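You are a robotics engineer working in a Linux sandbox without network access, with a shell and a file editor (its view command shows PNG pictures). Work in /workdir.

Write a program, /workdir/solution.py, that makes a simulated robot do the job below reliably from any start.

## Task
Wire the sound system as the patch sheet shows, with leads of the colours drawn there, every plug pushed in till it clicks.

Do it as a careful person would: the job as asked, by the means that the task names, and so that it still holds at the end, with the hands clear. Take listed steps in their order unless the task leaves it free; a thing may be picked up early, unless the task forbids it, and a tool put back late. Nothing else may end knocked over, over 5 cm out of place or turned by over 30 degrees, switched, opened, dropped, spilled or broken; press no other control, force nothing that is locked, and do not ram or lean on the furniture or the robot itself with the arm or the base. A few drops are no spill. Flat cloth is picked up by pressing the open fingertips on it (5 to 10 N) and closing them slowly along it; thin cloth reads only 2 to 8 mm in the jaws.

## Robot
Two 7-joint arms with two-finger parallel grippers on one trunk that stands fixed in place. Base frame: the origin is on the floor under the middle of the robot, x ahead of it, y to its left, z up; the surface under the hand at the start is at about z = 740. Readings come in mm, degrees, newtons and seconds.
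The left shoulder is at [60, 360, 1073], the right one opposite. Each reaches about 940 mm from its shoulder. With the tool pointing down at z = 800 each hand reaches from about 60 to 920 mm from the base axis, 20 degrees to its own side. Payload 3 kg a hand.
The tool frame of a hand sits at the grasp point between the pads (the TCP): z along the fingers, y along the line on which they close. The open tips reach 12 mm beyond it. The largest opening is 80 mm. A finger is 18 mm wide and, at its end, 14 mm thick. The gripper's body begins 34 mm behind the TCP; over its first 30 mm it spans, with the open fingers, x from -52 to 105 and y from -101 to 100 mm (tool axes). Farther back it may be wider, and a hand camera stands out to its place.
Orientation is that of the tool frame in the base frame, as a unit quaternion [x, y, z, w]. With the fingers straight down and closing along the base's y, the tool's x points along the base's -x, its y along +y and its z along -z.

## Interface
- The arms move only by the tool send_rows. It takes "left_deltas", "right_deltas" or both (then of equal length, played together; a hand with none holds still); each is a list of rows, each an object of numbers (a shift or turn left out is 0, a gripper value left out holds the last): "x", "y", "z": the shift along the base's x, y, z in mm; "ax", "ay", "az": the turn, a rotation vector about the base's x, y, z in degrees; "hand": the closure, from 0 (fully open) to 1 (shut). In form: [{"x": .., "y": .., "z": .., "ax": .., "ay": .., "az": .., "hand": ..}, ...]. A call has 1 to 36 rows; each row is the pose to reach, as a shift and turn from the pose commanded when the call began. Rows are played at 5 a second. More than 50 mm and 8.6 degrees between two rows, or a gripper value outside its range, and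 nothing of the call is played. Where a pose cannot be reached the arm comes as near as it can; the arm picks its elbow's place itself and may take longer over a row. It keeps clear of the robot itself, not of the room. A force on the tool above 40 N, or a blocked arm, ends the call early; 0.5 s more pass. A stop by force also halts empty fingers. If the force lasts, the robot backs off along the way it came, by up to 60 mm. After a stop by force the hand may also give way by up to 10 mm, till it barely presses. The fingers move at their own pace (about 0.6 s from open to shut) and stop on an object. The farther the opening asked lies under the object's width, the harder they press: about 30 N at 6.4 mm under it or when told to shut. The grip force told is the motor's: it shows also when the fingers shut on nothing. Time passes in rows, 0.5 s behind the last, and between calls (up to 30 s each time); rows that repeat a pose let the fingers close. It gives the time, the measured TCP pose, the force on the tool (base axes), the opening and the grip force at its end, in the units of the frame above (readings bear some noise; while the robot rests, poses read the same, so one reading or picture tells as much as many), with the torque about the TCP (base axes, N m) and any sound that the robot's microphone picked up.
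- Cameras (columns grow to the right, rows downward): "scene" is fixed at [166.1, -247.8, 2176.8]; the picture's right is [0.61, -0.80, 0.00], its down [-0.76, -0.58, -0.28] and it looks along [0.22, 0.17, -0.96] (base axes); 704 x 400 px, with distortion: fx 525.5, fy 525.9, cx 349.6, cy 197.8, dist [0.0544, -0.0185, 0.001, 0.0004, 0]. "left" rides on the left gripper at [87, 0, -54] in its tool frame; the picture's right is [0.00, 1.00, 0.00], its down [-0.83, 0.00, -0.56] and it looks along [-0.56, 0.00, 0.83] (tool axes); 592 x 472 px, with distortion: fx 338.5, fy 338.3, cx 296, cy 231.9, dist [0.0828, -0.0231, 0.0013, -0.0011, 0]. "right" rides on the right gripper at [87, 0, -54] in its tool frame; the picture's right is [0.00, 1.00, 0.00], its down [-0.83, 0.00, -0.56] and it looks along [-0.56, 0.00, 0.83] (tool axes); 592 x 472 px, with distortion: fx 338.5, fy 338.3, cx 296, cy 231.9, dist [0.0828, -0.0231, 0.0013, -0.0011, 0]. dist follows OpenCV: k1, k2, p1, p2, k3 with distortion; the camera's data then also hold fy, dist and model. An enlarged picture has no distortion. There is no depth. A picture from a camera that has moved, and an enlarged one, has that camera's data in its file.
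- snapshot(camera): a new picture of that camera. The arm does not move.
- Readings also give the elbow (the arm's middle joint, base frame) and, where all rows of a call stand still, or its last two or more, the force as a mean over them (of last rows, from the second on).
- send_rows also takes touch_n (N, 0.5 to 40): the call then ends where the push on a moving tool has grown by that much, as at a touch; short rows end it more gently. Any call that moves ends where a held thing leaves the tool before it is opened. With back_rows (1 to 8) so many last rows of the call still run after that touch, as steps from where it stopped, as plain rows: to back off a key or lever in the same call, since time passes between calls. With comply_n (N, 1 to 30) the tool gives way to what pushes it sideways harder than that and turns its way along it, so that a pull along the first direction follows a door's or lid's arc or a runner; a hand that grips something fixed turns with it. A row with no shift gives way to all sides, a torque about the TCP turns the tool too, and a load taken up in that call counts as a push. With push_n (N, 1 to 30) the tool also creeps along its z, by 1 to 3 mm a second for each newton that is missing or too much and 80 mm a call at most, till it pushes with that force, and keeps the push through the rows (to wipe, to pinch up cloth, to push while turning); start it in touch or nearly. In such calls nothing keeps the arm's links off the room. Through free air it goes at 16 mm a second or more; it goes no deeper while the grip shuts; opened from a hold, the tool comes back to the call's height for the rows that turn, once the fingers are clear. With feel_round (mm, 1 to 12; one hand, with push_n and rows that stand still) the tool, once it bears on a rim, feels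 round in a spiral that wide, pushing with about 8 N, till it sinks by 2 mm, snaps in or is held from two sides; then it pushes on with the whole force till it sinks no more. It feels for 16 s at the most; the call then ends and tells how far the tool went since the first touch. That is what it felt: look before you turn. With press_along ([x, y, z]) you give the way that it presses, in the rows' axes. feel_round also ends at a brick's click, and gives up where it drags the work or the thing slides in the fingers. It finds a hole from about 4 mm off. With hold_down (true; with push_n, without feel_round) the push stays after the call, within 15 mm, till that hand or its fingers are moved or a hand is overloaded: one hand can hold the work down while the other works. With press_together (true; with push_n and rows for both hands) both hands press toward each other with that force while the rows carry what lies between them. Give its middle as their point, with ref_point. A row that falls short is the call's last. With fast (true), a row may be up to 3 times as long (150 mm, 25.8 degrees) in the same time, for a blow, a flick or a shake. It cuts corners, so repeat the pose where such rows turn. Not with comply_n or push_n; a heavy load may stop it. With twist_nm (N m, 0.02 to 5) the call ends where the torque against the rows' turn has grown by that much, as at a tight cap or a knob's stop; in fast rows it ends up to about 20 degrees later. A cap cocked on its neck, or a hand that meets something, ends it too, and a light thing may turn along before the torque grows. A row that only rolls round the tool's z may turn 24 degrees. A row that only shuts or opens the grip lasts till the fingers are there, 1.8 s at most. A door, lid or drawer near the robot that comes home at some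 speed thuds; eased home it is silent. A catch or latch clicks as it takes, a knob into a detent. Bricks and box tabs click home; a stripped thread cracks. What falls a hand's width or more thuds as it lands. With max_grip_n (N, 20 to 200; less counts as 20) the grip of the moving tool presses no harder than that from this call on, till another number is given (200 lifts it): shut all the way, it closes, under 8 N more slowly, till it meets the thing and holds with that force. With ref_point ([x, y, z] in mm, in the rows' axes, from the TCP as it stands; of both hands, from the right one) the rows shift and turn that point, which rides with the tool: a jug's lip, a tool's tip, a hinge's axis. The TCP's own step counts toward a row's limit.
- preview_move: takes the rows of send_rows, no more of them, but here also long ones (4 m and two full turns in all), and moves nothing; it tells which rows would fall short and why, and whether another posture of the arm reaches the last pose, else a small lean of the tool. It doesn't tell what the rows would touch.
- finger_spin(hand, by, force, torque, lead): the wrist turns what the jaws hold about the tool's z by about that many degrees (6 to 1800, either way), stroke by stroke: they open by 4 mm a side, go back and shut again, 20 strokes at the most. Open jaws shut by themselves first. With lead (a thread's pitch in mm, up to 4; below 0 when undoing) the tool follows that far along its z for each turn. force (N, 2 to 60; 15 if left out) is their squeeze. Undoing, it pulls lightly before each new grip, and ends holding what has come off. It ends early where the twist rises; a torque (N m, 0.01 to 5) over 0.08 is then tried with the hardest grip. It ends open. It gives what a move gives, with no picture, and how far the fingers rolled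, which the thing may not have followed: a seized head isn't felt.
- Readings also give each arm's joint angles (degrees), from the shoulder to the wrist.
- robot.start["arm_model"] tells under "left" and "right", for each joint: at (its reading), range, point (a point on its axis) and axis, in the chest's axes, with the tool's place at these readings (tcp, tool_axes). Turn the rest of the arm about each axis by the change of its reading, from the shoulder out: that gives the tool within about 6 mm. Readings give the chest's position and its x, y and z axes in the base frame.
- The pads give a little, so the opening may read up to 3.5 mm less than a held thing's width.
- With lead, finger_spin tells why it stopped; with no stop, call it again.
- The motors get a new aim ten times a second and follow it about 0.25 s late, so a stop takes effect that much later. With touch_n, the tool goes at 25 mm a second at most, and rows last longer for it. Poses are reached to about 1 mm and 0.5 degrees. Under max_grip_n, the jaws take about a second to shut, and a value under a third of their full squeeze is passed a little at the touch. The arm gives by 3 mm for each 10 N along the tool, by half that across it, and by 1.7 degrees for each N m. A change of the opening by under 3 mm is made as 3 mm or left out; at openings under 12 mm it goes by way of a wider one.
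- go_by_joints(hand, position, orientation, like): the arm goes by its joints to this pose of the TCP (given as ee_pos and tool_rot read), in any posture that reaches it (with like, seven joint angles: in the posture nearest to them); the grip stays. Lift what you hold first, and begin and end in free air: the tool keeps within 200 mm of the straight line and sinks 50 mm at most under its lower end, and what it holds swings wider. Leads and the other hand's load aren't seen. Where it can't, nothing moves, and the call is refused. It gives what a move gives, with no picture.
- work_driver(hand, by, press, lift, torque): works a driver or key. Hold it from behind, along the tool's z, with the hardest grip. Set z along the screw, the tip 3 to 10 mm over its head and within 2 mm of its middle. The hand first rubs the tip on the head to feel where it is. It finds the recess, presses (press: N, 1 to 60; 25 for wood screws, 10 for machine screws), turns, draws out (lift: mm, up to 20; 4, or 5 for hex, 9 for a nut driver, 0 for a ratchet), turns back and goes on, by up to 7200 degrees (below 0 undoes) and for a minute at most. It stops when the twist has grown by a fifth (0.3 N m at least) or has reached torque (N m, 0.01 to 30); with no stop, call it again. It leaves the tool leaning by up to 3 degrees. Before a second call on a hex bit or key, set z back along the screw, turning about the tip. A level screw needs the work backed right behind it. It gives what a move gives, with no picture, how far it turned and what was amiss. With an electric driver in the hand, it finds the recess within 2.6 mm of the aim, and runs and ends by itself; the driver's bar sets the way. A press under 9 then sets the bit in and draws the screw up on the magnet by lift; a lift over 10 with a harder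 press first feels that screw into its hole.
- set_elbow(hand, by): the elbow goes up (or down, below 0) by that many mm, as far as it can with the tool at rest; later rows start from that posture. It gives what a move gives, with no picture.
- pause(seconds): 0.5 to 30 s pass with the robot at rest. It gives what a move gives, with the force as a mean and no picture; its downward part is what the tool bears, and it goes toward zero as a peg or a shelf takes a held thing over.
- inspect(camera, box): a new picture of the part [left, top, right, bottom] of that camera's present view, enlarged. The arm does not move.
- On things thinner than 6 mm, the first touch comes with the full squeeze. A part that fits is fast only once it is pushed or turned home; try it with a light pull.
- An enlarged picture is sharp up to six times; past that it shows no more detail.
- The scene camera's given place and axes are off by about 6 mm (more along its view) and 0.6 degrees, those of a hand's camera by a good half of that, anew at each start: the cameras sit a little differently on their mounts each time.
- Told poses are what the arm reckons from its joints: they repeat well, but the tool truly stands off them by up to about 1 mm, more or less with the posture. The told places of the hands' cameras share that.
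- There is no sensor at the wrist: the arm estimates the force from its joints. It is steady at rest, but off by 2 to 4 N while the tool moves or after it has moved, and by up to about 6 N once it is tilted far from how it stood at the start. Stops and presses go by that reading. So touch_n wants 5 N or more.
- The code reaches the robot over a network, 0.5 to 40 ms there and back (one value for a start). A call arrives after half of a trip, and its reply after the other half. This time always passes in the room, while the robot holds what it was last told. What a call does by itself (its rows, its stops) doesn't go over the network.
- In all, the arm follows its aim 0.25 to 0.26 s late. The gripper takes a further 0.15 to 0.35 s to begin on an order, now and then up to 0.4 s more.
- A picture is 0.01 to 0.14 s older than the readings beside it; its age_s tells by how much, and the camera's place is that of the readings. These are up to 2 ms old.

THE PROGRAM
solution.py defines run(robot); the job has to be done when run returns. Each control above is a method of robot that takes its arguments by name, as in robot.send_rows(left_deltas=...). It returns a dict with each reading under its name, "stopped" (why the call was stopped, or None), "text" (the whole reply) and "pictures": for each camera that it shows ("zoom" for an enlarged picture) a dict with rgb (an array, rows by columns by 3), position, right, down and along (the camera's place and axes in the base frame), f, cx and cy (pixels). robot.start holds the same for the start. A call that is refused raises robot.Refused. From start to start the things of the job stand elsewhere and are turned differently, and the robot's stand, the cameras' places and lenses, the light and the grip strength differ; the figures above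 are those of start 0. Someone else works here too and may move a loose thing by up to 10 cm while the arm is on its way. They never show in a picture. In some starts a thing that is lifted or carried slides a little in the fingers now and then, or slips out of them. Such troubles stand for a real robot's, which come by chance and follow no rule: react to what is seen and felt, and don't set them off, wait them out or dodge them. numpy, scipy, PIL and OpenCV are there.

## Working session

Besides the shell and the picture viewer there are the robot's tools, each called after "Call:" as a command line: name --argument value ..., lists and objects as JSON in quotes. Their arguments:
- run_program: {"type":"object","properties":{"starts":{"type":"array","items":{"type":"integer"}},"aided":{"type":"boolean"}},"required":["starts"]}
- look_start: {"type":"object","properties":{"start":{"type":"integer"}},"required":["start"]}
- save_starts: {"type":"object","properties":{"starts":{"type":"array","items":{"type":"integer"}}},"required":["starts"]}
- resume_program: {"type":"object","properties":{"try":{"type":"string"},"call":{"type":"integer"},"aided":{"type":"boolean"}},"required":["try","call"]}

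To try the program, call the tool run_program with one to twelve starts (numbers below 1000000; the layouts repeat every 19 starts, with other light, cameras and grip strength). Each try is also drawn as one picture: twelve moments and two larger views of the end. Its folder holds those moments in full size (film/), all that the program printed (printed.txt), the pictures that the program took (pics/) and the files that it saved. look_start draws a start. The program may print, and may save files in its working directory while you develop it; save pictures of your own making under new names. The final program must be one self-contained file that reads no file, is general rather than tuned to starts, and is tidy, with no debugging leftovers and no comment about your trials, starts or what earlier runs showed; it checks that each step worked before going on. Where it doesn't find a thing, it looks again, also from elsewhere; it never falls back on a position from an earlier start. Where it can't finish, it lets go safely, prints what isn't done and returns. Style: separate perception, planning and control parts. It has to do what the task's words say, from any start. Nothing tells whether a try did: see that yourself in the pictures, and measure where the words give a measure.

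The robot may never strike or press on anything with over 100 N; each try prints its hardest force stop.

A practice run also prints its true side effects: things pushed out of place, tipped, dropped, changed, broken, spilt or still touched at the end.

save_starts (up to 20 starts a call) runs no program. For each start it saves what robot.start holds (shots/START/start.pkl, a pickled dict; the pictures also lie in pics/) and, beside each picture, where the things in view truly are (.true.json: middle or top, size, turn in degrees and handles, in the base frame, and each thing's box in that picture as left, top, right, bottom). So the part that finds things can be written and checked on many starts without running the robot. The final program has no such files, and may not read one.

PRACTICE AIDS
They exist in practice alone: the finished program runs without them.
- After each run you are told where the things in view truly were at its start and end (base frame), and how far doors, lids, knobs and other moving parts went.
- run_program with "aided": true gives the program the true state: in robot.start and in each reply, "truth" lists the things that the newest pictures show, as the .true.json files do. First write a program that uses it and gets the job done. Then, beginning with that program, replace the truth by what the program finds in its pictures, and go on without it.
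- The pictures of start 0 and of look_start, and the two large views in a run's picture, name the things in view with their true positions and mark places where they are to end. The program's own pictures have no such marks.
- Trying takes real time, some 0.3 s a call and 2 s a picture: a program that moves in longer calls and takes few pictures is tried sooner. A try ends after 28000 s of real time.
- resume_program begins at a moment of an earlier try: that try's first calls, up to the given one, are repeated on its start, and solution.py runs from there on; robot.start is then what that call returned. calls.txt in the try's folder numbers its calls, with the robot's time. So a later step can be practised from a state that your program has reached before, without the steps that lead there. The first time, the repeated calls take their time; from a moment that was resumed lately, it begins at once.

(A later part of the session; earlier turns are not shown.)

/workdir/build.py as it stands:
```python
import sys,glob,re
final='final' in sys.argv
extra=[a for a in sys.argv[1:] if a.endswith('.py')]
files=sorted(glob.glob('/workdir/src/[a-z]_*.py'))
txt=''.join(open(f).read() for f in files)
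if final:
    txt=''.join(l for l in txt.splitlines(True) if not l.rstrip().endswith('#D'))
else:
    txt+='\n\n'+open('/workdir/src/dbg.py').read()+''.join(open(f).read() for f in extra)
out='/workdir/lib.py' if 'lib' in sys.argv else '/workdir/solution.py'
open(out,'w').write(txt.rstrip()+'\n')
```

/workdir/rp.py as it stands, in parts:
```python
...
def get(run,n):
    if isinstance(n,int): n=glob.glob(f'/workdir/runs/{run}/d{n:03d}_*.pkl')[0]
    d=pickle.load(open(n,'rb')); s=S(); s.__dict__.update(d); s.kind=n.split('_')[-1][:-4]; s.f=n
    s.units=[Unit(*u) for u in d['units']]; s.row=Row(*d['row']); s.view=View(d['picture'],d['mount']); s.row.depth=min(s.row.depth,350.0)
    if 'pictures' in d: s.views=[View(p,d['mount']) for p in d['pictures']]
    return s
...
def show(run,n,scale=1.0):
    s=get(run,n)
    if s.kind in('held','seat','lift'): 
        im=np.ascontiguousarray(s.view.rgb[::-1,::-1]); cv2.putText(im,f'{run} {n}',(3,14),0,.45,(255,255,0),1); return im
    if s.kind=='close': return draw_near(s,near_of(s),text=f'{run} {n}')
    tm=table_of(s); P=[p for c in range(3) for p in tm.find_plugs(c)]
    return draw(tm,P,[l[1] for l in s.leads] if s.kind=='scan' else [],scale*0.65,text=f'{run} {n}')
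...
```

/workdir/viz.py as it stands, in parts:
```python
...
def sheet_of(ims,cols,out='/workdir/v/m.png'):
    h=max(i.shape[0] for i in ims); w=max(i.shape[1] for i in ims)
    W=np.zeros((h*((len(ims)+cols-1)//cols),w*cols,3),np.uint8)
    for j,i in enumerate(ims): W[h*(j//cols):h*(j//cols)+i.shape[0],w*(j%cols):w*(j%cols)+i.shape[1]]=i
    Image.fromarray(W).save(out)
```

View /workdir/runs/019_start125/film.png

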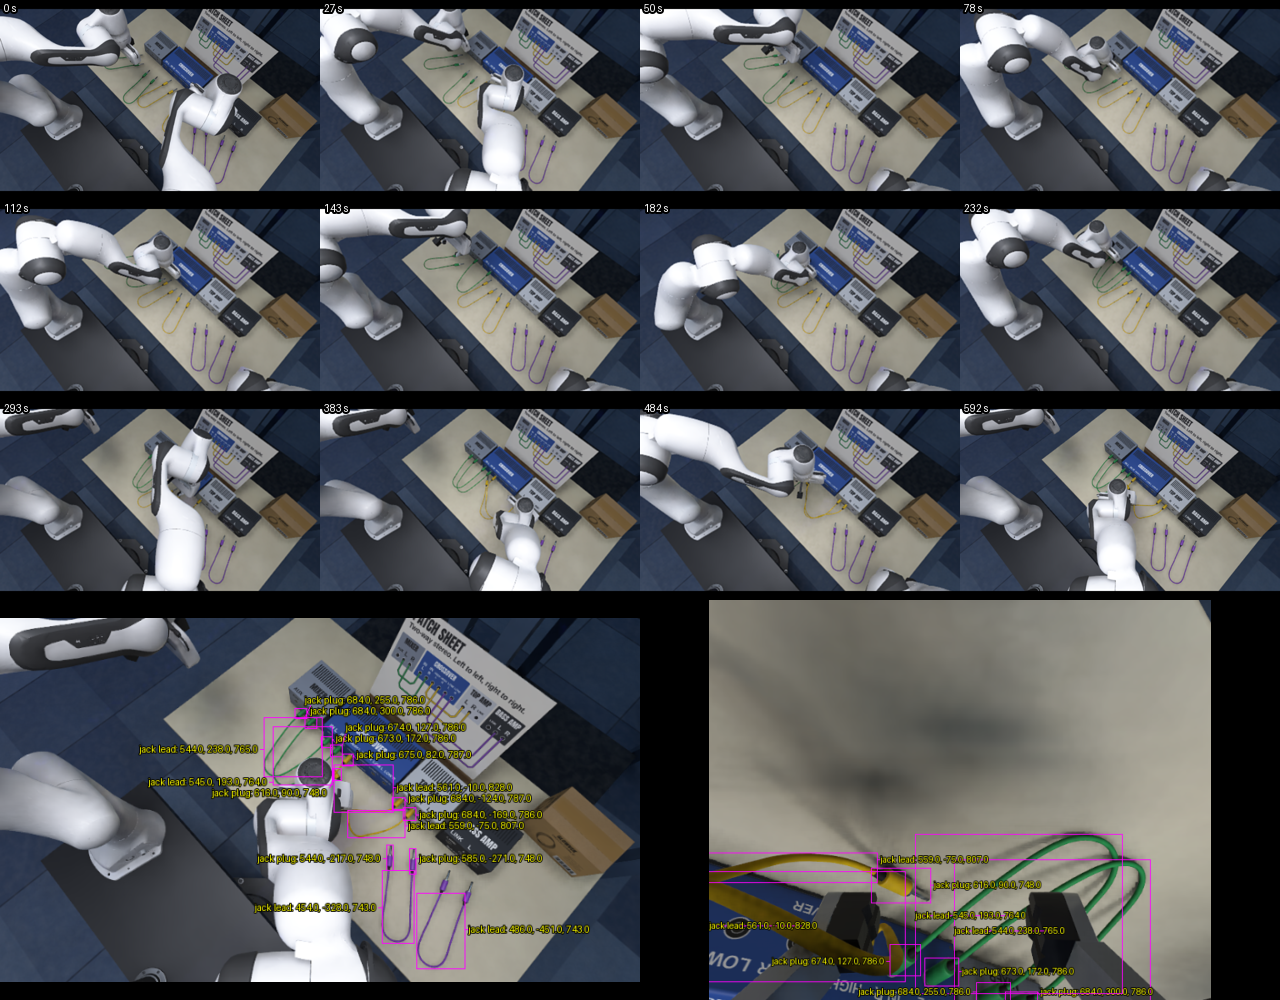

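```bash
cd /workdir && grep -n "FETCH\|SNAG\|MISSED" runs/019_start125/log.txt | tail -12; tail -32 runs/019_start125/log.txt | cut -c1-230; ls runs/019_start125/ runs/019_start125/film; cat rp.py
```

```text
202:FETCH (Grasp(position=array([582.83,  58.47, 774.  ]), yaw=42.312966052495, tilt=4.0, opening=14.0, along=-61.0, hover=0.0, gate=array([0., 0., 0.])), 'to', array([483.,  38., 757.]), 'lift', 50, 'cost', 24, 'turn', 0, array([505.,  56.]))
223:FETCH (Grasp(position=array([587.88,  64.21, 780.  ]), yaw=37.51684423601142, tilt=4.0, opening=14.0, along=-53.0, hover=0.0, gate=array([0., 0., 0.])), 'to', array([488.,  24., 757.]), 'lift', 36, 'cost', 74, 'turn', 0, array([505.,  37.]))
253:FETCH (Grasp(position=array([588.17,  64.35, 779.5 ]), yaw=37.562700373761345, tilt=4.0, opening=14.0, along=-53.0, hover=0.0, gate=array([0., 0., 0.])), 'to', array([488.,  24., 757.]), 'lift', 50, 'cost', 76, 'turn', 0, array([505.,  37.]))
271:FETCH (Grasp(position=array([559.12,  36.98, 754.5 ]), yaw=39.663251786218524, tilt=4.0, opening=14.0, along=-101.0, hover=0.0, gate=array([0., 0., 0.])), 'to', array([439.,  17., 757.]), 'lift', 10, 'cost', 81, 'turn', 0, array([498.,  60.]))
282:SNAG [470.5  22.9 854.1] [6.9, 2.9, -3.4]
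285:SNAG [473.2  58.9 856.2] [4.9, -1.7, -1.4]
288:SNAG [473.7 -18.4 861.9] [6.5, 6.2, -3.5]
291:SNAG [475.2   4.2 871.8] [7.9, -0.6, -3.2]
294:SNAG [474.9  -5.2 873.9] [7.1, 3.0, -4.8]
297:SUMMARY {'STEP': 11, 'SCAN': 11, 'FETCH': 4, 'MISSED': 0, 'PUSH': 7, 'snap': 7, 'RESEAT': 0, 'SNAG': 5, 'TRACK': 1, 'pop': 0, 'thud': 0} real 1033
   t541.8 l n8 [545.7  17.4 957.8] e[-0.1 -0.   0.9] r[-0.  -0.3 -0. ] F[-0.9, -0.4, -0.4] w80.0 j[31, 15, 5, 116, -2, 49, 81]  
   t544.9 l n13 [545.5 147.4 957.8] e[0.5 0.1 0. ] r[ 0.2  0.2 -0.1] F[-0.7, 0.3, -0.9] w80.0 j[16, 6, 8, 129, -1, 45, -20]  
   t547.1 l n8 [632.7  82.5 975.9] e[0.  0.3 0.1] r[-0.1 -0.   0.2] F[-1.4, 1.5, -0.6] w80.0 j[19, 39, 5, 74, 8, 94, 22]  
CLOSE 31 []
GRASP inf True [-0.3 -1.3  0. ] -2 1.45 None None
FETCH (Grasp(position=array([559.12,  36.98, 754.5 ]), yaw=39.663251786218524, tilt=4.0, opening=14.0, along=-101.0, hover=0.0, gate=array([0., 0., 0.])), 'to', array([439.,  17., 757.]), 'lift', 10, 'cost', 81, 'turn', 0, array([
   t549.6 l n1 [632.7  82.5 975.9] e[0.1 0.3 0.3] r[-0.2 -0.   0.1] F[-1.5, 1.5, -0.5] w80.0 j[19, 39, 5, 74, 8, 94, 22]  
   t553.1 l n11 [ 459.9  510.  1073. ] e[ 1.3 -0.6 -0.2] r[ 0.   0.3 -0.2] F[0.7, 0.8, -0.6] w80.0 j[-4, -21, -16, 140, -7, 61, -15]  
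   t557.1 r n14 [559.1  37.  872. ] e[-0.7  0.2 -0.6] r[0.4 0.2 0.4] F[0.8, 0.6, 0.7] w13.5 j[31, 29, 7, 111, -5, 36, 2]  
   t558.2 r n2 [559.1  37.  804.5] e[-0.8  0.1 -0.7] r[0.4 0.2 0.4] F[0.4, 1.5, 1.0] w13.5 j[32, 37, 6, 110, -6, 30, 3]  
   t561.4 r n13 [559.1  37.  754.5] e[-0.8  0.4 -1. ] r[0.3 0.1 0.4] F[0.0, 1.1, 1.5] w13.5 j[33, 43, 5, 108, -7, 25, 3] {'touch_n': 9.0} 
   t562.9 r n1 [559.1  37.  754.5] e[-0.8  0.4 -1.1] r[0.3 0.1 0.4] F[-0.1, 1.0, 1.5] w4.0 j[33, 43, 5, 108, -7, 25, 3]  
   t568.1 r n27 [439.1  16.9 763.5] e[28.7  5.3 -0.1] r[0.4 0.2 0.5] F[6.1, 2.5, 1.0] w4.0 j[38, 33, 4, 126, -7, 17, 8] {'touch_n': 12.0} ["stopped in row 23 (right hand): the force on the tool changed by as much as was asked; the
   t569.4 r n1 [467.8  22.2 763.4] e[1.1 0.7 0.1] r[0. 0. 0.] F[1.6, 0.7, 0.0] w32.0 j[38, 33, 4, 126, -7, 17, 8]  
   t572.3 r n6 [467.8  22.2 823.4] e[ 2.   0.2 -1. ] r[-0.  -0.   0.1] F[4.6, 2.6, -0.9] w32.2 j[37, 25, 6, 128, -5, 24, 6] {'touch_n': 7.0} 
   t574.5 r n18 [467.8  22.2 995. ] e[   2.7    0.7 -140.9] r[0.3 0.4 0.3] F[6.9, 2.9, -3.4] w50.8 j[36, 21, 7, 128, -4, 27, 5] {'touch_n': 7.0} ["stopped in row 5 (right hand): the force on the tool changed by as much as was aske
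SNAG [470.5  22.9 854.1] [6.9, 2.9, -3.4]
   t576.7 r n5 [467.9  61.8 845.4] e[ 2.3 -0.6 -1.8] r[-0.2 -0.2 -0.4] F[2.1, -2.2, -1.4] w51.0 j[39, 26, 7, 122, -5, 29, 9] {'touch_n': 7.0} 
   t578.2 r n15 [467.9  61.8 995. ] e[   5.3   -2.9 -138.8] r[ 0.2  0.2 -0.2] F[4.9, -1.7, -1.4] w51.0 j[38, 24, 7, 122, -4, 30, 8] {'touch_n': 7.0} ["stopped in row 3 (right hand): the force on the tool changed by as much as was 
SNAG [473.2  58.9 856.2] [4.9, -1.7, -1.4]
   t582.0 r n9 [473.3 -21.1 846.2] e[-0.9  1.6  0.8] r[-0.2 -0.2  0.1] F[3.6, 2.1, -0.4] w50.5 j[32, 19, 7, 133, -3, 24, 1] {'touch_n': 7.0} 
   t583.6 r n15 [473.3 -21.1 995. ] e[   0.4    2.7 -133.1] r[0.1 0.  0.7] F[6.5, 6.2, -3.5] w50.5 j[31, 17, 8, 133, -2, 26, 0] {'touch_n': 7.0} ["stopped in row 3 (right hand): the force on the tool changed by as much as was aske
SNAG [473.7 -18.4 861.9] [6.5, 6.2, -3.5]
   t585.6 r n12 [471.2  89.3 853.2] e[  2.  -84.5   6.4] r[-0.2 -0.3 -0.5] F[3.3, -1.7, -3.3] w50.8 j[33, 19, 8, 130, -4, 27, 3] {'touch_n': 7.0} ["stopped in row 4 (right hand): the force on the tool changed by as much as was ask
   t587.1 r n14 [473.2   4.8 995. ] e[   2.    -0.6 -123.2] r[0.1 0.1 0. ] F[7.9, -0.6, -3.2] w51.2 j[33, 17, 8, 130, -3, 29, 2] {'touch_n': 7.0} ["stopped in row 3 (right hand): the force on the tool changed by as much as was ask
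SNAG [475.2   4.2 871.8] [7.9, -0.6, -3.2]
   t588.5 r n15 [ 472.4 -135.6  863. ] e[  2.3 130.6   6.8] r[-0.  -0.   0.3] F[6.0, 4.0, -4.4] w50.8 j[32, 17, 8, 131, -2, 28, 1] {'touch_n': 7.0} ["stopped in row 2 (right hand): the force on the tool changed by as much as was a
   t589.6 r n13 [472.5  -6.5 995. ] e[   2.4    1.3 -121.1] r[0. 0. 0.] F[7.1, 3.0, -4.8] w51.0 j[32, 16, 8, 131, -2, 28, 1] {'touch_n': 7.0} ["stopped in row 2 (right hand): the force on the tool changed by as much as was asked; 
SNAG [474.9  -5.2 873.9] [7.1, 3.0, -4.8]
   t592.2 r n8 [472.2  63.7 865.7] e[  3.2 -32.1   1.4] r[ 0.   0.3 -0.2] F[6.0, -1.6, -1.9] w51.0 j[34, 20, 8, 126, -4, 30, 5] {'touch_n': 7.0} ["stopped in row 6 (right hand): the force on the tool changed by as much as was aske
Not done: a cord hangs on the right hand, which stays where it is; socket 4 of unit 2 has no plug; socket 5 of unit 2 has no plug; socket 6 of unit 2 has no plug; socket 2 of unit 4 has no plug; socket 3 of unit 4 has no plug
SUMMARY {'STEP': 11, 'SCAN': 11, 'FETCH': 4, 'MISSED': 0, 'PUSH': 7, 'snap': 7, 'RESEAT': 0, 'SNAG': 5, 'TRACK': 1, 'pop': 0, 'thud': 0} real 1033
runs/019_start125/:
calls.txt
d001_scan.pkl
d002_close.pkl
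d003_held.pkl
d004_scan.pkl
d005_close.pkl
d006_held.pkl
d007_scan.pkl
d008_close.pkl
d009_held.pkl
d010_scan.pkl
d011_close.pkl
d012_held.pkl
d013_scan.pkl
d014_close.pkl
d015_held.pkl
d016_scan.pkl
d017_close.pkl
d018_held.pkl
d019_scan.pkl
d020_close.pkl
d021_held.pkl
d022_scan.pkl
d023_close.pkl
d024_scan.pkl
d025_close.pkl
d026_seat.pkl
d027_seat.pkl
d028_scan.pkl
d029_close.pkl
d030_scan.pkl
d031_close.pkl
film
film.png
log.txt
pics
printed.txt
solution.py

runs/019_start125/film:
00_0s.png
01_27s.png
02_50s.png
03_78s.png
04_112s.png
05_143s.png
06_182s.png
07_232s.png
08_293s.png
09_383s.png
10_484s.png
11_592s.png
import pickle,glob,sys
from viz import *
np.set_printoptions(precision=2,suppress=True,linewidth=200)
class S: pass
def get(run,n):
    if isinstance(n,int): n=glob.glob(f'/workdir/runs/{run}/d{n:03d}_*.pkl')[0]
    d=pickle.load(open(n,'rb')); s=S(); s.__dict__.update(d); s.kind=n.split('_')[-1][:-4]; s.f=n
    s.units=[Unit(*u) for u in d['units']]; s.row=Row(*d['row']); s.view=View(d['picture'],d['mount']); s.row.depth=min(s.row.depth,350.0)
    if 'pictures' in d: s.views=[View(p,d['mount']) for p in d['pictures']]
    return s
def table_of(s):
    return map_table(s.view,s.hues,s.row,s.units,s.row.point(s.row.left(s.view.position),220,LYING_HEIGHT),(480,800),1.0)
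def near_of(s):
    p=Plug(s.plug[0],s.plug[1],s.colour,s.plug[2])
    if hasattr(s,'eye'): v=View(s.eye[0]); v.position=s.eye[1]
    else: v=get(None,[g for g in sorted(glob.glob(s.f.rsplit('/',1)[0]+'/d*_scan.pkl')) if g<s.f][-1]).view
    s.relief=Relief([map_table(w,s.hues,s.row,s.units,p.point(-55)+max(s.row.before(p.point(-35))+60-s.row.depth,0)*heading(s.row.yaw),(400,400),1.0) for w in s.views])
    return Surroundings(s.relief,Lead((p,p),s.path,0,v),s.row,s.units,s.plugged)
def draw_near(s,near,scale=1.3,text=None):
    tm=s.relief.tables[-1]; boxes=[]; paths=[near.cord[:,:2]]
    reach=Reach(pickle.load(open(f"/workdir/shots/{int(s.f.split('start')[1].split('/')[0])%19}/start.pkl",'rb')))
    g,area=near.barrel_grasp(lambda g:reach.reaches(g.pose()))
    text=f'{text} a{area:.0f}'
    if area>8:
        mine=[k for k,c in s.plugged.items() if c==s.colour]
        anchor=s.units[mine[-1][0]].socket(mine[-1][1])-70*heading(s.row.yaw) if len(mine)%2 else None
        plan=near.fetch_plan(reach,anchor,np.random.default_rng(0))
        g=plan and plan[0]
        if plan: paths.append(np.array([g.position[:2],plan[1].position[:2],near.pred])); text+=f' L{-25-g.along:.0f} z{g.position[2]-740:.0f} lift{plan[2]:.0f} c{near.cost:.0f} t{near.turn}'
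    if g:
        w=g.opening/2+14; P=Plug(g.position,g.yaw,0); boxes.append(P.point([-9,11,11,-9],[-w,-w,w,w]))
        if g.hover: boxes.append(Plug(g.position+g.gate,g.yaw,0).point([-9,11,11,50,11,11,-9],[-14,-14,0,0,0,14,14]))
    pts=np.r_[near.points[near.along==-np.inf],near.cord[near.clear_views==3]]
    return draw(tm,[near.plug],paths,scale,boxes=boxes,text=text,heights=pts)
def show(run,n,scale=1.0):
    s=get(run,n)
    if s.kind in('held','seat','lift'): 
        im=np.ascontiguousarray(s.view.rgb[::-1,::-1]); cv2.putText(im,f'{run} {n}',(3,14),0,.45,(255,255,0),1); return im
    if s.kind=='close': return draw_near(s,near_of(s),text=f'{run} {n}')
    tm=table_of(s); P=[p for c in range(3) for p in tm.find_plugs(c)]
    return draw(tm,P,[l[1] for l in s.leads] if s.kind=='scan' else [],scale*0.65,text=f'{run} {n}')
if __name__=='__main__':
    ims=[];run=None
    for a in sys.argv[1:]:
        if '_' in a: run=a
        else: ims.append(show(run,int(a)))
    sheet_of(ims,3 if len(ims)>4 else 2)
```

```bash
cd /workdir && cat src/e_plan.py
```

```text
# ----------------------------------------------------------------------------------------------
# Planning
# ----------------------------------------------------------------------------------------------

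BARREL_GRIP_Z = TABLE_Z + 14.5
CORD_GRIP_Z = TABLE_Z + 13.6
CORD_OPENING = 14.0
LOOSE_OPENING = 32.0          # lets a barrel through, however it lies
FINGER_THICKNESS = 14.0
FINGERTIP = 13.0              # below the TCP


@dataclass
class Grasp:
    """Where the hand takes hold; along is that place on the plug, or on the cord behind it.

    Under raised cords the shut fingers come down at a gate, a shift from there, and slide in at
    the height hover, which pushes the cords aside.
    """
    position: np.ndarray
    yaw: float
    tilt: float
    opening: float
    along: float = 0.0
    hover: float = 0.0
    gate: np.ndarray = field(default_factory=lambda: np.zeros(3))

    def pose(self):
        return Pose(self.position, tool_rotation(self.yaw, self.tilt))


class Reach:
    """Which poses the arms reach with ease."""

    def __init__(self, start):
        self.chest, axes = np.array(start["chest position"]), np.array(start["chest axes"])
        self.shoulders = {hand: self.chest + np.array(start["arm_model"][hand]["point"][1]) @ axes for hand in HANDS}

    def strain(self, hand, *poses):
        """0 in the middle of the arm's range and 1 at its end, for the worst of the poses."""
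        strains = []
        for pose in poses:
            axis = pose.rotation.apply(UP)
            arm = pose.position - 207.0 * axis - self.shoulders[hand]
            stretch = np.linalg.norm(arm - 88.0 * unit(arm - (arm @ axis) * axis))
            twist = wrap(yaw_of(-pose.rotation.apply([1.0, 0, 0])) - yaw_of(arm) - 20.0)
            across = (pose.position - self.shoulders[hand]) @ unit(self.chest - self.shoulders[hand])
            strains += [abs(stretch - 465.0) / 235.0, abs(twist) / 125.0, (across - 260.0) / 350.0]
        return max(strains)

    def best_hand(self, *poses):
        return min(HANDS, key=lambda hand: self.strain(hand, *poses))

    def reaches(self, *poses):
        return self.strain(self.best_hand(*poses), *poses) < 1.0

    def first_within(self, hand, poses):
        """The first of the poses that the hand reaches, or else the easiest."""
        return min(poses, key=lambda pose: max(self.strain(hand, pose), 1.0))


def hand_underside(opening):
    """Points on the lower faces of the gripper's body, its camera and its fingers, in the tool frame."""
    inner = opening / 2
    faces = [(-30, 30, 0, 50, -34), (-22, 22, 50, 102, -34), (-52, -25, 0, 16, -44), (70, 105, 0, 22, -43),
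             (-9, 9, inner, inner + FINGER_THICKNESS, 12), (-11, 11, inner, inner + 26, -15)]
    points = np.concatenate([np.insert(grid(np.linspace(x0, x1, 7), np.r_[np.arange(y0, y1, 5.0), y1]), 2, z, axis=1)
                             for x0, x1, y0, y1, z in faces])
    return np.r_[points, points * [1, -1, 1]]


def meets_units(pose, opening, units, plugged):
    """Whether the hand, come down from above, would meet a unit or a plug that is in."""
    points = pose.to_base(hand_underside(opening))
    for number, box in enumerate(units):
        left, before, height = box.front().left(points), box.front().before(points), points[:, 2] - box.middle[2]
        if np.any((before < 4) & (np.abs(left) < box.half_width() + 4) & (points[:, 2] < TABLE_Z + UNIT_HEIGHT + 3)):
            return True
        for index in (index for owner, index in plugged if owner == number):
            aside = np.abs(left - box.front().left(box.socket(index)))
            for length, half_width, top in ((35.5, 10, 9), (46, 6, 3), (62, 5, -8)):
                if np.any((before < length) & (aside < half_width) & (height < top)):
                    return True
    return False


class Surroundings:
    """One plug, its cord and what else may be in the way of the fingers there."""

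    def __init__(self, relief, lead, row, units, plugged):
        self.row, self.units, self.plugged = row, units, plugged
        table, self.plug = relief.lying(), lead.plugs[0]
        plugs = [plug for colour in range(len(table.tints)) for plug in table.find_plugs(colour)]
        same = [plug for plug in plugs if plug.colour == self.plug.colour
                and np.linalg.norm(plug.position - self.plug.position) < 14]
        self.lies_flat, self.plug = bool(same), (same + [self.plug])[0]
        self.cord, self.clear_views = relief.course(lead)
        bare = grid(np.r_[BOOT_END_AT:-BARREL_HALF, BARREL_HALF:TIP_AT], np.arange(-3.0, 3.1))
        others = relief.others(self.plug, self.cord)
        others = np.concatenate([others, over_barrel(self.plug, others)] + [
            plug.point(*bare.T) - TABLE_Z * UP for plug in plugs if plug is not self.plug])
        own = beside(resampled(self.cord, 1.0), np.arange(-2.0, 2.1))
        self.points = np.r_[others, own.reshape(-1, 3)]         # one for each square mm
        self.along = np.r_[np.full(len(others), -np.inf), BOOT_END_AT - np.arange(len(own)).repeat(5)]

    def _areas(self, grasp, among, box, shifts=np.zeros((1, 2))):
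        """The area of these points in a box (back, ahead, half width) round the grasp, for each shift of it."""
        tips = grasp.position[2] - TABLE_Z - FINGERTIP
        among = among & (np.abs(self.along - grasp.along) > 80) & (self.points[:, 2] > tips - 5.5)
        along, across = local(self.points[among], grasp.position, grasp.yaw)
        near = np.hypot(along, across) < np.abs(box).sum() + np.linalg.norm(shifts, axis=1).max()
        along, across = along[near] - shifts[:, :1], across[near] - shifts[:, 1:]
        return ((along > box[0]) & (along < box[1]) & (np.abs(across) < box[2])).sum(1)

    def _under_fingers(self, grasp, among):
        return self._areas(grasp, among, (-12, 13, grasp.opening / 2 + FINGER_THICKNESS + 2.5))[0]

    def _find_gate(self, grasp, hover, length):
        """Gives the grasp a way in and out if it needs one; length is how far the load sticks out ahead.

        Returns the area of what is still in the way.
        """
        height = self.points[:, 2]
        stuck = (height < hover + 3) | (self.row.before(self.points) < 60)
        everything, load = np.full(len(height), True), (0, length, 9)
        blocked = self._under_fingers(grasp, stuck)
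        pushed = self._under_fingers(grasp, ~stuck) + self._areas(grasp, everything, load)[0]
        if pushed < 5:
            return blocked
        shifts = grid(np.arange(-96.0, 31.0, 6.0), np.arange(-60.0, 61.0, 6.0))
        raised = height > hover - 6
        covering = everything if self._areas(grasp, ~raised, load)[0] > 5 else raised
        left = self._areas(grasp, raised, (-14, 15, 18), shifts) + self._areas(grasp, covering, (0, length + 3, 11), shifts)
        for k in np.argsort(left + 0.3 * np.linalg.norm(shifts, axis=1))[:25]:
            gate = shifts[k, 0] * heading(grasp.yaw) + shifts[k, 1] * heading(grasp.yaw + 90)
            if (self.row.before(grasp.position + gate + length * heading(grasp.yaw)) > 12
                    and not meets_units(grasp.pose().shifted(gate + 4 * UP), 16.0, self.units, self.plugged)):
                grasp.gate, grasp.hover = gate, hover
                return blocked + left[k]
        return blocked + pushed

    def barrel_grasp(self, reaches):
        """The best grasp of the barrel and the area of what is in its way, or (None, inf).

        The fingers may stand askew, since they turn the plug into line as they close.
        """
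        options, height = [], self.points[:, 2]
        for along, tilt, skew, opening in itertools.product((-2, -5, -8, 2), (12, 16), range(-28, 29, 7), (35, 28, 23)):
            grasp = Grasp(np.r_[self.plug.point(along)[:2], BARREL_GRIP_Z], self.plug.yaw + skew, tilt, opening, along)
            fits = opening > 20 + 0.42 * abs(skew) and (abs(skew) < 15 or abs(along) < 3)
            if self.lies_flat and fits and reaches(grasp):
                area = self._under_fingers(grasp, height < 21) + 0.02 * self._under_fingers(grasp, height >= 21)
                options.append((area + (abs(along + 2) + abs(skew) + abs(28 - opening)) / 3 + (tilt - 12) / 2, grasp))
        for _, grasp in sorted(options, key=lambda option: option[0]):
            if not meets_units(grasp.pose(), grasp.opening, self.units, self.plugged):
                return grasp, self._find_gate(grasp, 18.0, TIP_AT - grasp.along + 2)
        return None, np.inf

    def cord_grasps(self, reach):
        """The grasps of the cord with nothing else at its height under the fingers, each with its clear views."""
        for k in range(3, min(len(self.cord) - 4, 75), 2):
            spot, tangent = self.cord[k], unit(self.cord[k - 3] - self.cord[k + 3])
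            position = np.r_[spot[:2], max(CORD_GRIP_Z, TABLE_Z + spot[2] + 3.0 + 8.0 * (spot[2] < 9))]
            views = self.clear_views[k - 2:k + 3].min()
            for skew in (0, 180, -25, 25, 155, 205) if views > 1 and abs(tangent[2]) < 0.55 else ():
                grasp = Grasp(position, wrap(yaw_of(tangent) + skew), 4.0, CORD_OPENING + 8 * bool(skew % 180),
                              BOOT_END_AT - 4.0 * k)
                if (reach.reaches(grasp.pose()) and self._under_fingers(grasp, self.points[:, 2] < spot[2] + 11.5) < 6
                        and not meets_units(grasp.pose(), grasp.opening, self.units, self.plugged)):
                    yield grasp, views
                    break

    def _lift(self, grasp):
        """How high the fingertips may take the cord: over the other cords, unless one of them lies across it."""
        line = np.r_[self.plug.point(np.arange(TIP_AT, BOOT_END_AT, -4.0)) - TABLE_Z * UP + 6 * UP, self.cord]
        line = line[np.abs(TIP_AT - 4.0 * np.arange(len(line)) - grasp.along) < 110]
        others = self.points[np.abs(self.along - grasp.along) > 160]
        gaps, nearest = cKDTree(line[:, :2]).query(others[:, :2])
        covered = np.sum((gaps < 4) & (others[:, 2] > line[nearest, 2] + 3)) > 10
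        return grasp.position[2] - TABLE_Z - FINGERTIP + 9.0 if covered else SOCKET_HEIGHT + 4.0

    def _towed(self, grasp, goals, turn):
        """Where the plug's boot comes to lie for each goal. A short cord takes it along, a long one tows or shoves it."""
        boots, start, length = self.cord[0, :2], grasp.position[:2], BOOT_END_AT - grasp.along
        chord = np.linalg.norm(boots - start)
        rigid = goals + chord * heading(yaw_of(boots - start) + turn)[:2]
        for places in np.linspace(start, goals, 9)[1:]:
            gaps = np.linalg.norm(boots - places, axis=1, keepdims=True) + 1e-6
            boots = places + (boots - places) * np.clip(gaps, 0.9 * chord, (chord + length) / 2) / gaps
        return boots + np.clip(1.25 - length / 160, 0, 1) * (rigid - boots)

    def _fetch_costs(self, grasp, goals, turn, lift):
        """For each goal, how badly the plug and its cord would lie and how much the fingers would sweep along."""
        def room(places, among):
            return cKDTree(np.r_[self.points[among, :2], [[-1e4, 0]]]).query(places)[0]

        row, start, boots = self.row, grasp.position[:2], self._towed(grasp, goals, turn)
        pointing = (boots - goals) / np.linalg.norm(boots - goals + 1e-6, axis=1, keepdims=True)
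        lead = boots + np.array([74, 50, 30, 15, -30, -60])[:, None, None] * pointing
        staying = self.along < 110 - CORD_LENGTH
        crowding = np.maximum(0, [24, 28, 44, 44, 28, 24] - room(lead, staying).T) @ [0.7, 1, 1, 1, 0.4, 0.3]
        swept = np.maximum(0, 24 - room(np.linspace(start, goals, 9)[2:], staying & (self.points[:, 2] > lift - 4))).sum(0)
        skew = np.degrees(np.arccos(np.clip(pointing @ heading(row.yaw)[:2], -1, 1)))
        sides = [row.left(box.middle) + side * (box.half_width() + 110) for box in self.units for side in (-1, 1)]
        ends = np.array([lead[0], goals])
        astray = (np.abs(row.left(ends) - np.clip(row.left(ends), min(sides), max(sides)))
                  + 1.5 * np.maximum(0, row.before(ends) + 55 - row.depth)).sum(0)
        return (crowding + 1.5 * swept + np.maximum(0, 28 - room(goals, staying)) + 0.4 * np.maximum(0, skew - 40)
                + np.maximum(0, np.abs(row.before(lead[2]) - 180) - 50) + 2.0 * astray
                + 0.05 * (np.linalg.norm(goals - start, axis=1) + abs(turn)) + 0.1 * (BOOT_END_AT - grasp.along))

    def fetch_plan(self, reach, anchor, rng):
        """A grasp of the cord, the pose to take it to so that the plug comes to lie free, and the fingertips' height.

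        anchor is where the cord's other end is fixed, if it is. Gives None if there is no such grasp.
        """
        shifts = grid(np.arange(-180.0, 201.0, 20.0), np.arange(-180.0, 181.0, 20.0))
        shifts = shifts[np.linalg.norm(shifts, axis=1) > 35] @ [heading(self.row.yaw)[:2], heading(self.row.yaw + 90)[:2]]
        turns = (0, 50, -50, 90, -90, 125, -125) if abs(wrap(self.plug.yaw - self.row.yaw)) > 80 else (0,)
        options = []
        for grasp, views in self.cord_grasps(reach):
            lift, goals = self._lift(grasp), grasp.position[:2] + shifts
            base = (rng.uniform(0, 10) + 0.1 * self._under_fingers(grasp, self.points[:, 2] > 0) + grasp.opening
                    + 50.0 * (3 - views))
            for turn in turns if grasp.along > BOOT_END_AT - 45 else (0,):
                costs = base + self._fetch_costs(grasp, goals, turn, lift) + rng.uniform(0, 3, len(goals))
                if anchor is not None:
                    costs[np.linalg.norm(goals - anchor[:2], axis=1) > CORD_LENGTH + grasp.along - 20] = np.inf
                options += [(costs[k], grasp, goals[k], turn, lift) for k in np.argsort(costs)[:6] if np.isfinite(costs[k])]
        for cost, grasp, place, turn, lift in sorted(options, key=lambda option: option[0]):
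            halfway, goal = (Pose(np.r_[place, CORD_GRIP_Z + 3], tool_rotation(grasp.yaw + part * turn, grasp.tilt))
                             for part in (0.5, 1.0))
            if (reach.reaches(grasp.pose(), halfway, goal) and not meets_units(goal, LOOSE_OPENING, self.units, self.plugged)
                    and self._find_gate(grasp, grasp.position[2] - TABLE_Z - 2.5, 0.0) < 6):
                self.cost = cost; self.turn = turn; self.pred = self._towed(grasp, place[None], turn)[0]  #D
                return grasp, goal, lift
        return None


def first_plugs(leads, links, places, plugged, row):
    """By which plug and in which socket a lead may be begun, so that few plugs end up under a cord.

    links are all of one colour. Gives a cost, the lead with that plug first, and the socket; the best come first.
    """
    def shade(plug, label):
        return max(0.0, 1 - abs(row.left(plug.position) - row.left(places[label])) / SOCKET_PITCH)

    def within(place, among):
        """How far a place lies behind the cord of one of these links, where that has little slack."""
        spans = [np.sort([row.left(places[end]) for end in link.ends]) - row.left(place) for link in among]
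        return max([np.clip(min(-low, high) / SOCKET_PITCH, 0, 1) for low, high in spans if high - low > 0.7 * CORD_LENGTH] + [0])

    loose = [plug for lead in leads for plug in lead.plugs]
    wired = [link for link in links if link.ends[0] in plugged]
    hemmed = {plug: within(plug.position, wired) * (row.before(plug.position) < 160) for plug in loose}
    options = {}
    for lead, link, first in itertools.product(leads, [link for link in links if link not in wired], (0, 1)):
        lead = lead if turning(lead.path) > 0 else lead.reversed()
        lead, (near, far) = (lead.reversed(), link.ends[::-1]) if first else (lead, link.ends)
        plug, partner = lead.plugs
        cost = 2 * shade(partner, near) + sum(shade(partner, label) for label in plugged)
        cost += sum(shade(other, link.ends[0]) + shade(other, link.ends[1]) + 2 * within(other.position, [link])
                    for other in loose if other not in lead.plugs)
        cost += 0.5 * max((shade(plug, label) for label in plugged), default=0.0) + 9.0 * (plug.score == 0)
        cost += 5 * hemmed[plug] * (1 - within(places[near], wired))
        cost += (2 * np.linalg.norm(plug.position - places[near]) + np.linalg.norm(partner.position - places[far])) / 400
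        if plug not in options or cost < options[plug][0]:
            options[plug] = cost, lead, near
    return sorted(options.values(), key=lambda option: option[0])
```

```bash
cd /workdir && python3 build.py lib && cat > /tmp/a.py <<'E'
import sys; sys.path.insert(0,'/workdir')
from rp import *
s=get('019_start125',23); s2=get('019_start125',31)
ims=[np.ascontiguousarray(v.rgb[::-1,::-1]) for v in s.views]+[show('019_start125',23),show('019_start125',31),np.ascontiguousarray(s2.views[0].rgb[::-1,::-1])]
sheet_of(ims,3)
E
python3 /tmp/a.py; sed -n 200,212p runs/019_start125/log.txt | cut -c1-200
```

```text
CLOSE 23 []
GRASP inf True [-0.2 -2.6  0. ] 0 1.56 None None
FETCH (Grasp(position=array([582.83,  58.47, 774.  ]), yaw=42.312966052495, tilt=4.0, opening=14.0, along=-61.0, hover=0.0, gate=array([0., 0., 0.])), 'to', array([483.,  38., 757.]), 'lift', 50, 'cos
   t418.1 l n1 [631.1  85.2 975.9] e[ 0.6  0.2 -0.2] r[-0.1 -0.1 -0.1] F[0.0, 0.3, -0.2] w80.0 j[1, 42, 31, 75, -6, 94, 30]  
   t420.8 l n11 [ 459.9  510.  1073. ] e[-0.1  0.1 -0.4] r[-0.3 -0.3 -0.2] F[0.6, 0.1, -0.2] w80.0 j[-34, -22, 12, 141, 6, 60, -26]  
   t425.1 r n15 [582.8  58.5 872. ] e[ 0.7 -0.5 -0.9] r[-0.2 -0.   0. ] F[-0.4, 0.3, 1.1] w14.2 j[28, 34, 12, 103, -10, 40, 3]  
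   t426.0 r n2 [582.8  58.5 824. ] e[ 0.2 -0.4 -0.2] r[-0.3  0.1  0. ] F[1.1, 0.6, 1.0] w14.2 j[28, 39, 11, 102, -11, 36, 4]  
   t429.9 r n13 [582.8  58.5 774. ] e[-0.  -0.2 -0.6] r[-0.2 -0.   0. ] F[1.4, 2.0, -1.0] w14.2 j[29, 45, 10, 100, -13, 32, 4] {'touch_n': 9.0} 
   t431.1 r n1 [582.8  58.5 774. ] e[-0.  -0.3 -0.6] r[-0.2 -0.   0. ] F[1.3, 2.0, -1.0] w4.0 j[29, 45, 10, 100, -13, 32, 4]  
   t433.5 r n27 [482.8  38.4 803. ] e[95.5 18.5  0.2] r[-0.1 -0.2 -0.1] F[2.6, 1.7, -1.8] w4.0 j[29, 41, 10, 103, -12, 33, 4] {'touch_n': 12.0} ["stopped in row 10 (right hand): the force on the tool 
   t434.6 r n1 [578.3  56.9 803.2] e[-0.5  0.7  0.2] r[0.1 0.1 0. ] F[-0.5, -0.6, 0.5] w32.0 j[29, 41, 10, 103, -12, 33, 4]  
   t437.6 r n7 [566.3  56.9 863.2] e[-0.8  0.5 -1. ] r[0.1 0.1 0. ] F[-0.3, 0.4, -0.1] w32.0 j[28, 33, 12, 106, -10, 38, 4] {'touch_n': 7.0} 
   t443.5 r n14 [539.9  56.9 995. ] e[-1.2 -0.4 -0.8] r[0.1 0.1 0. ] F[0.3, 0.2, 0.0] w50.0 j[27, 18, 15, 108, -6, 50, 3] {'touch_n': 7.0} 
```

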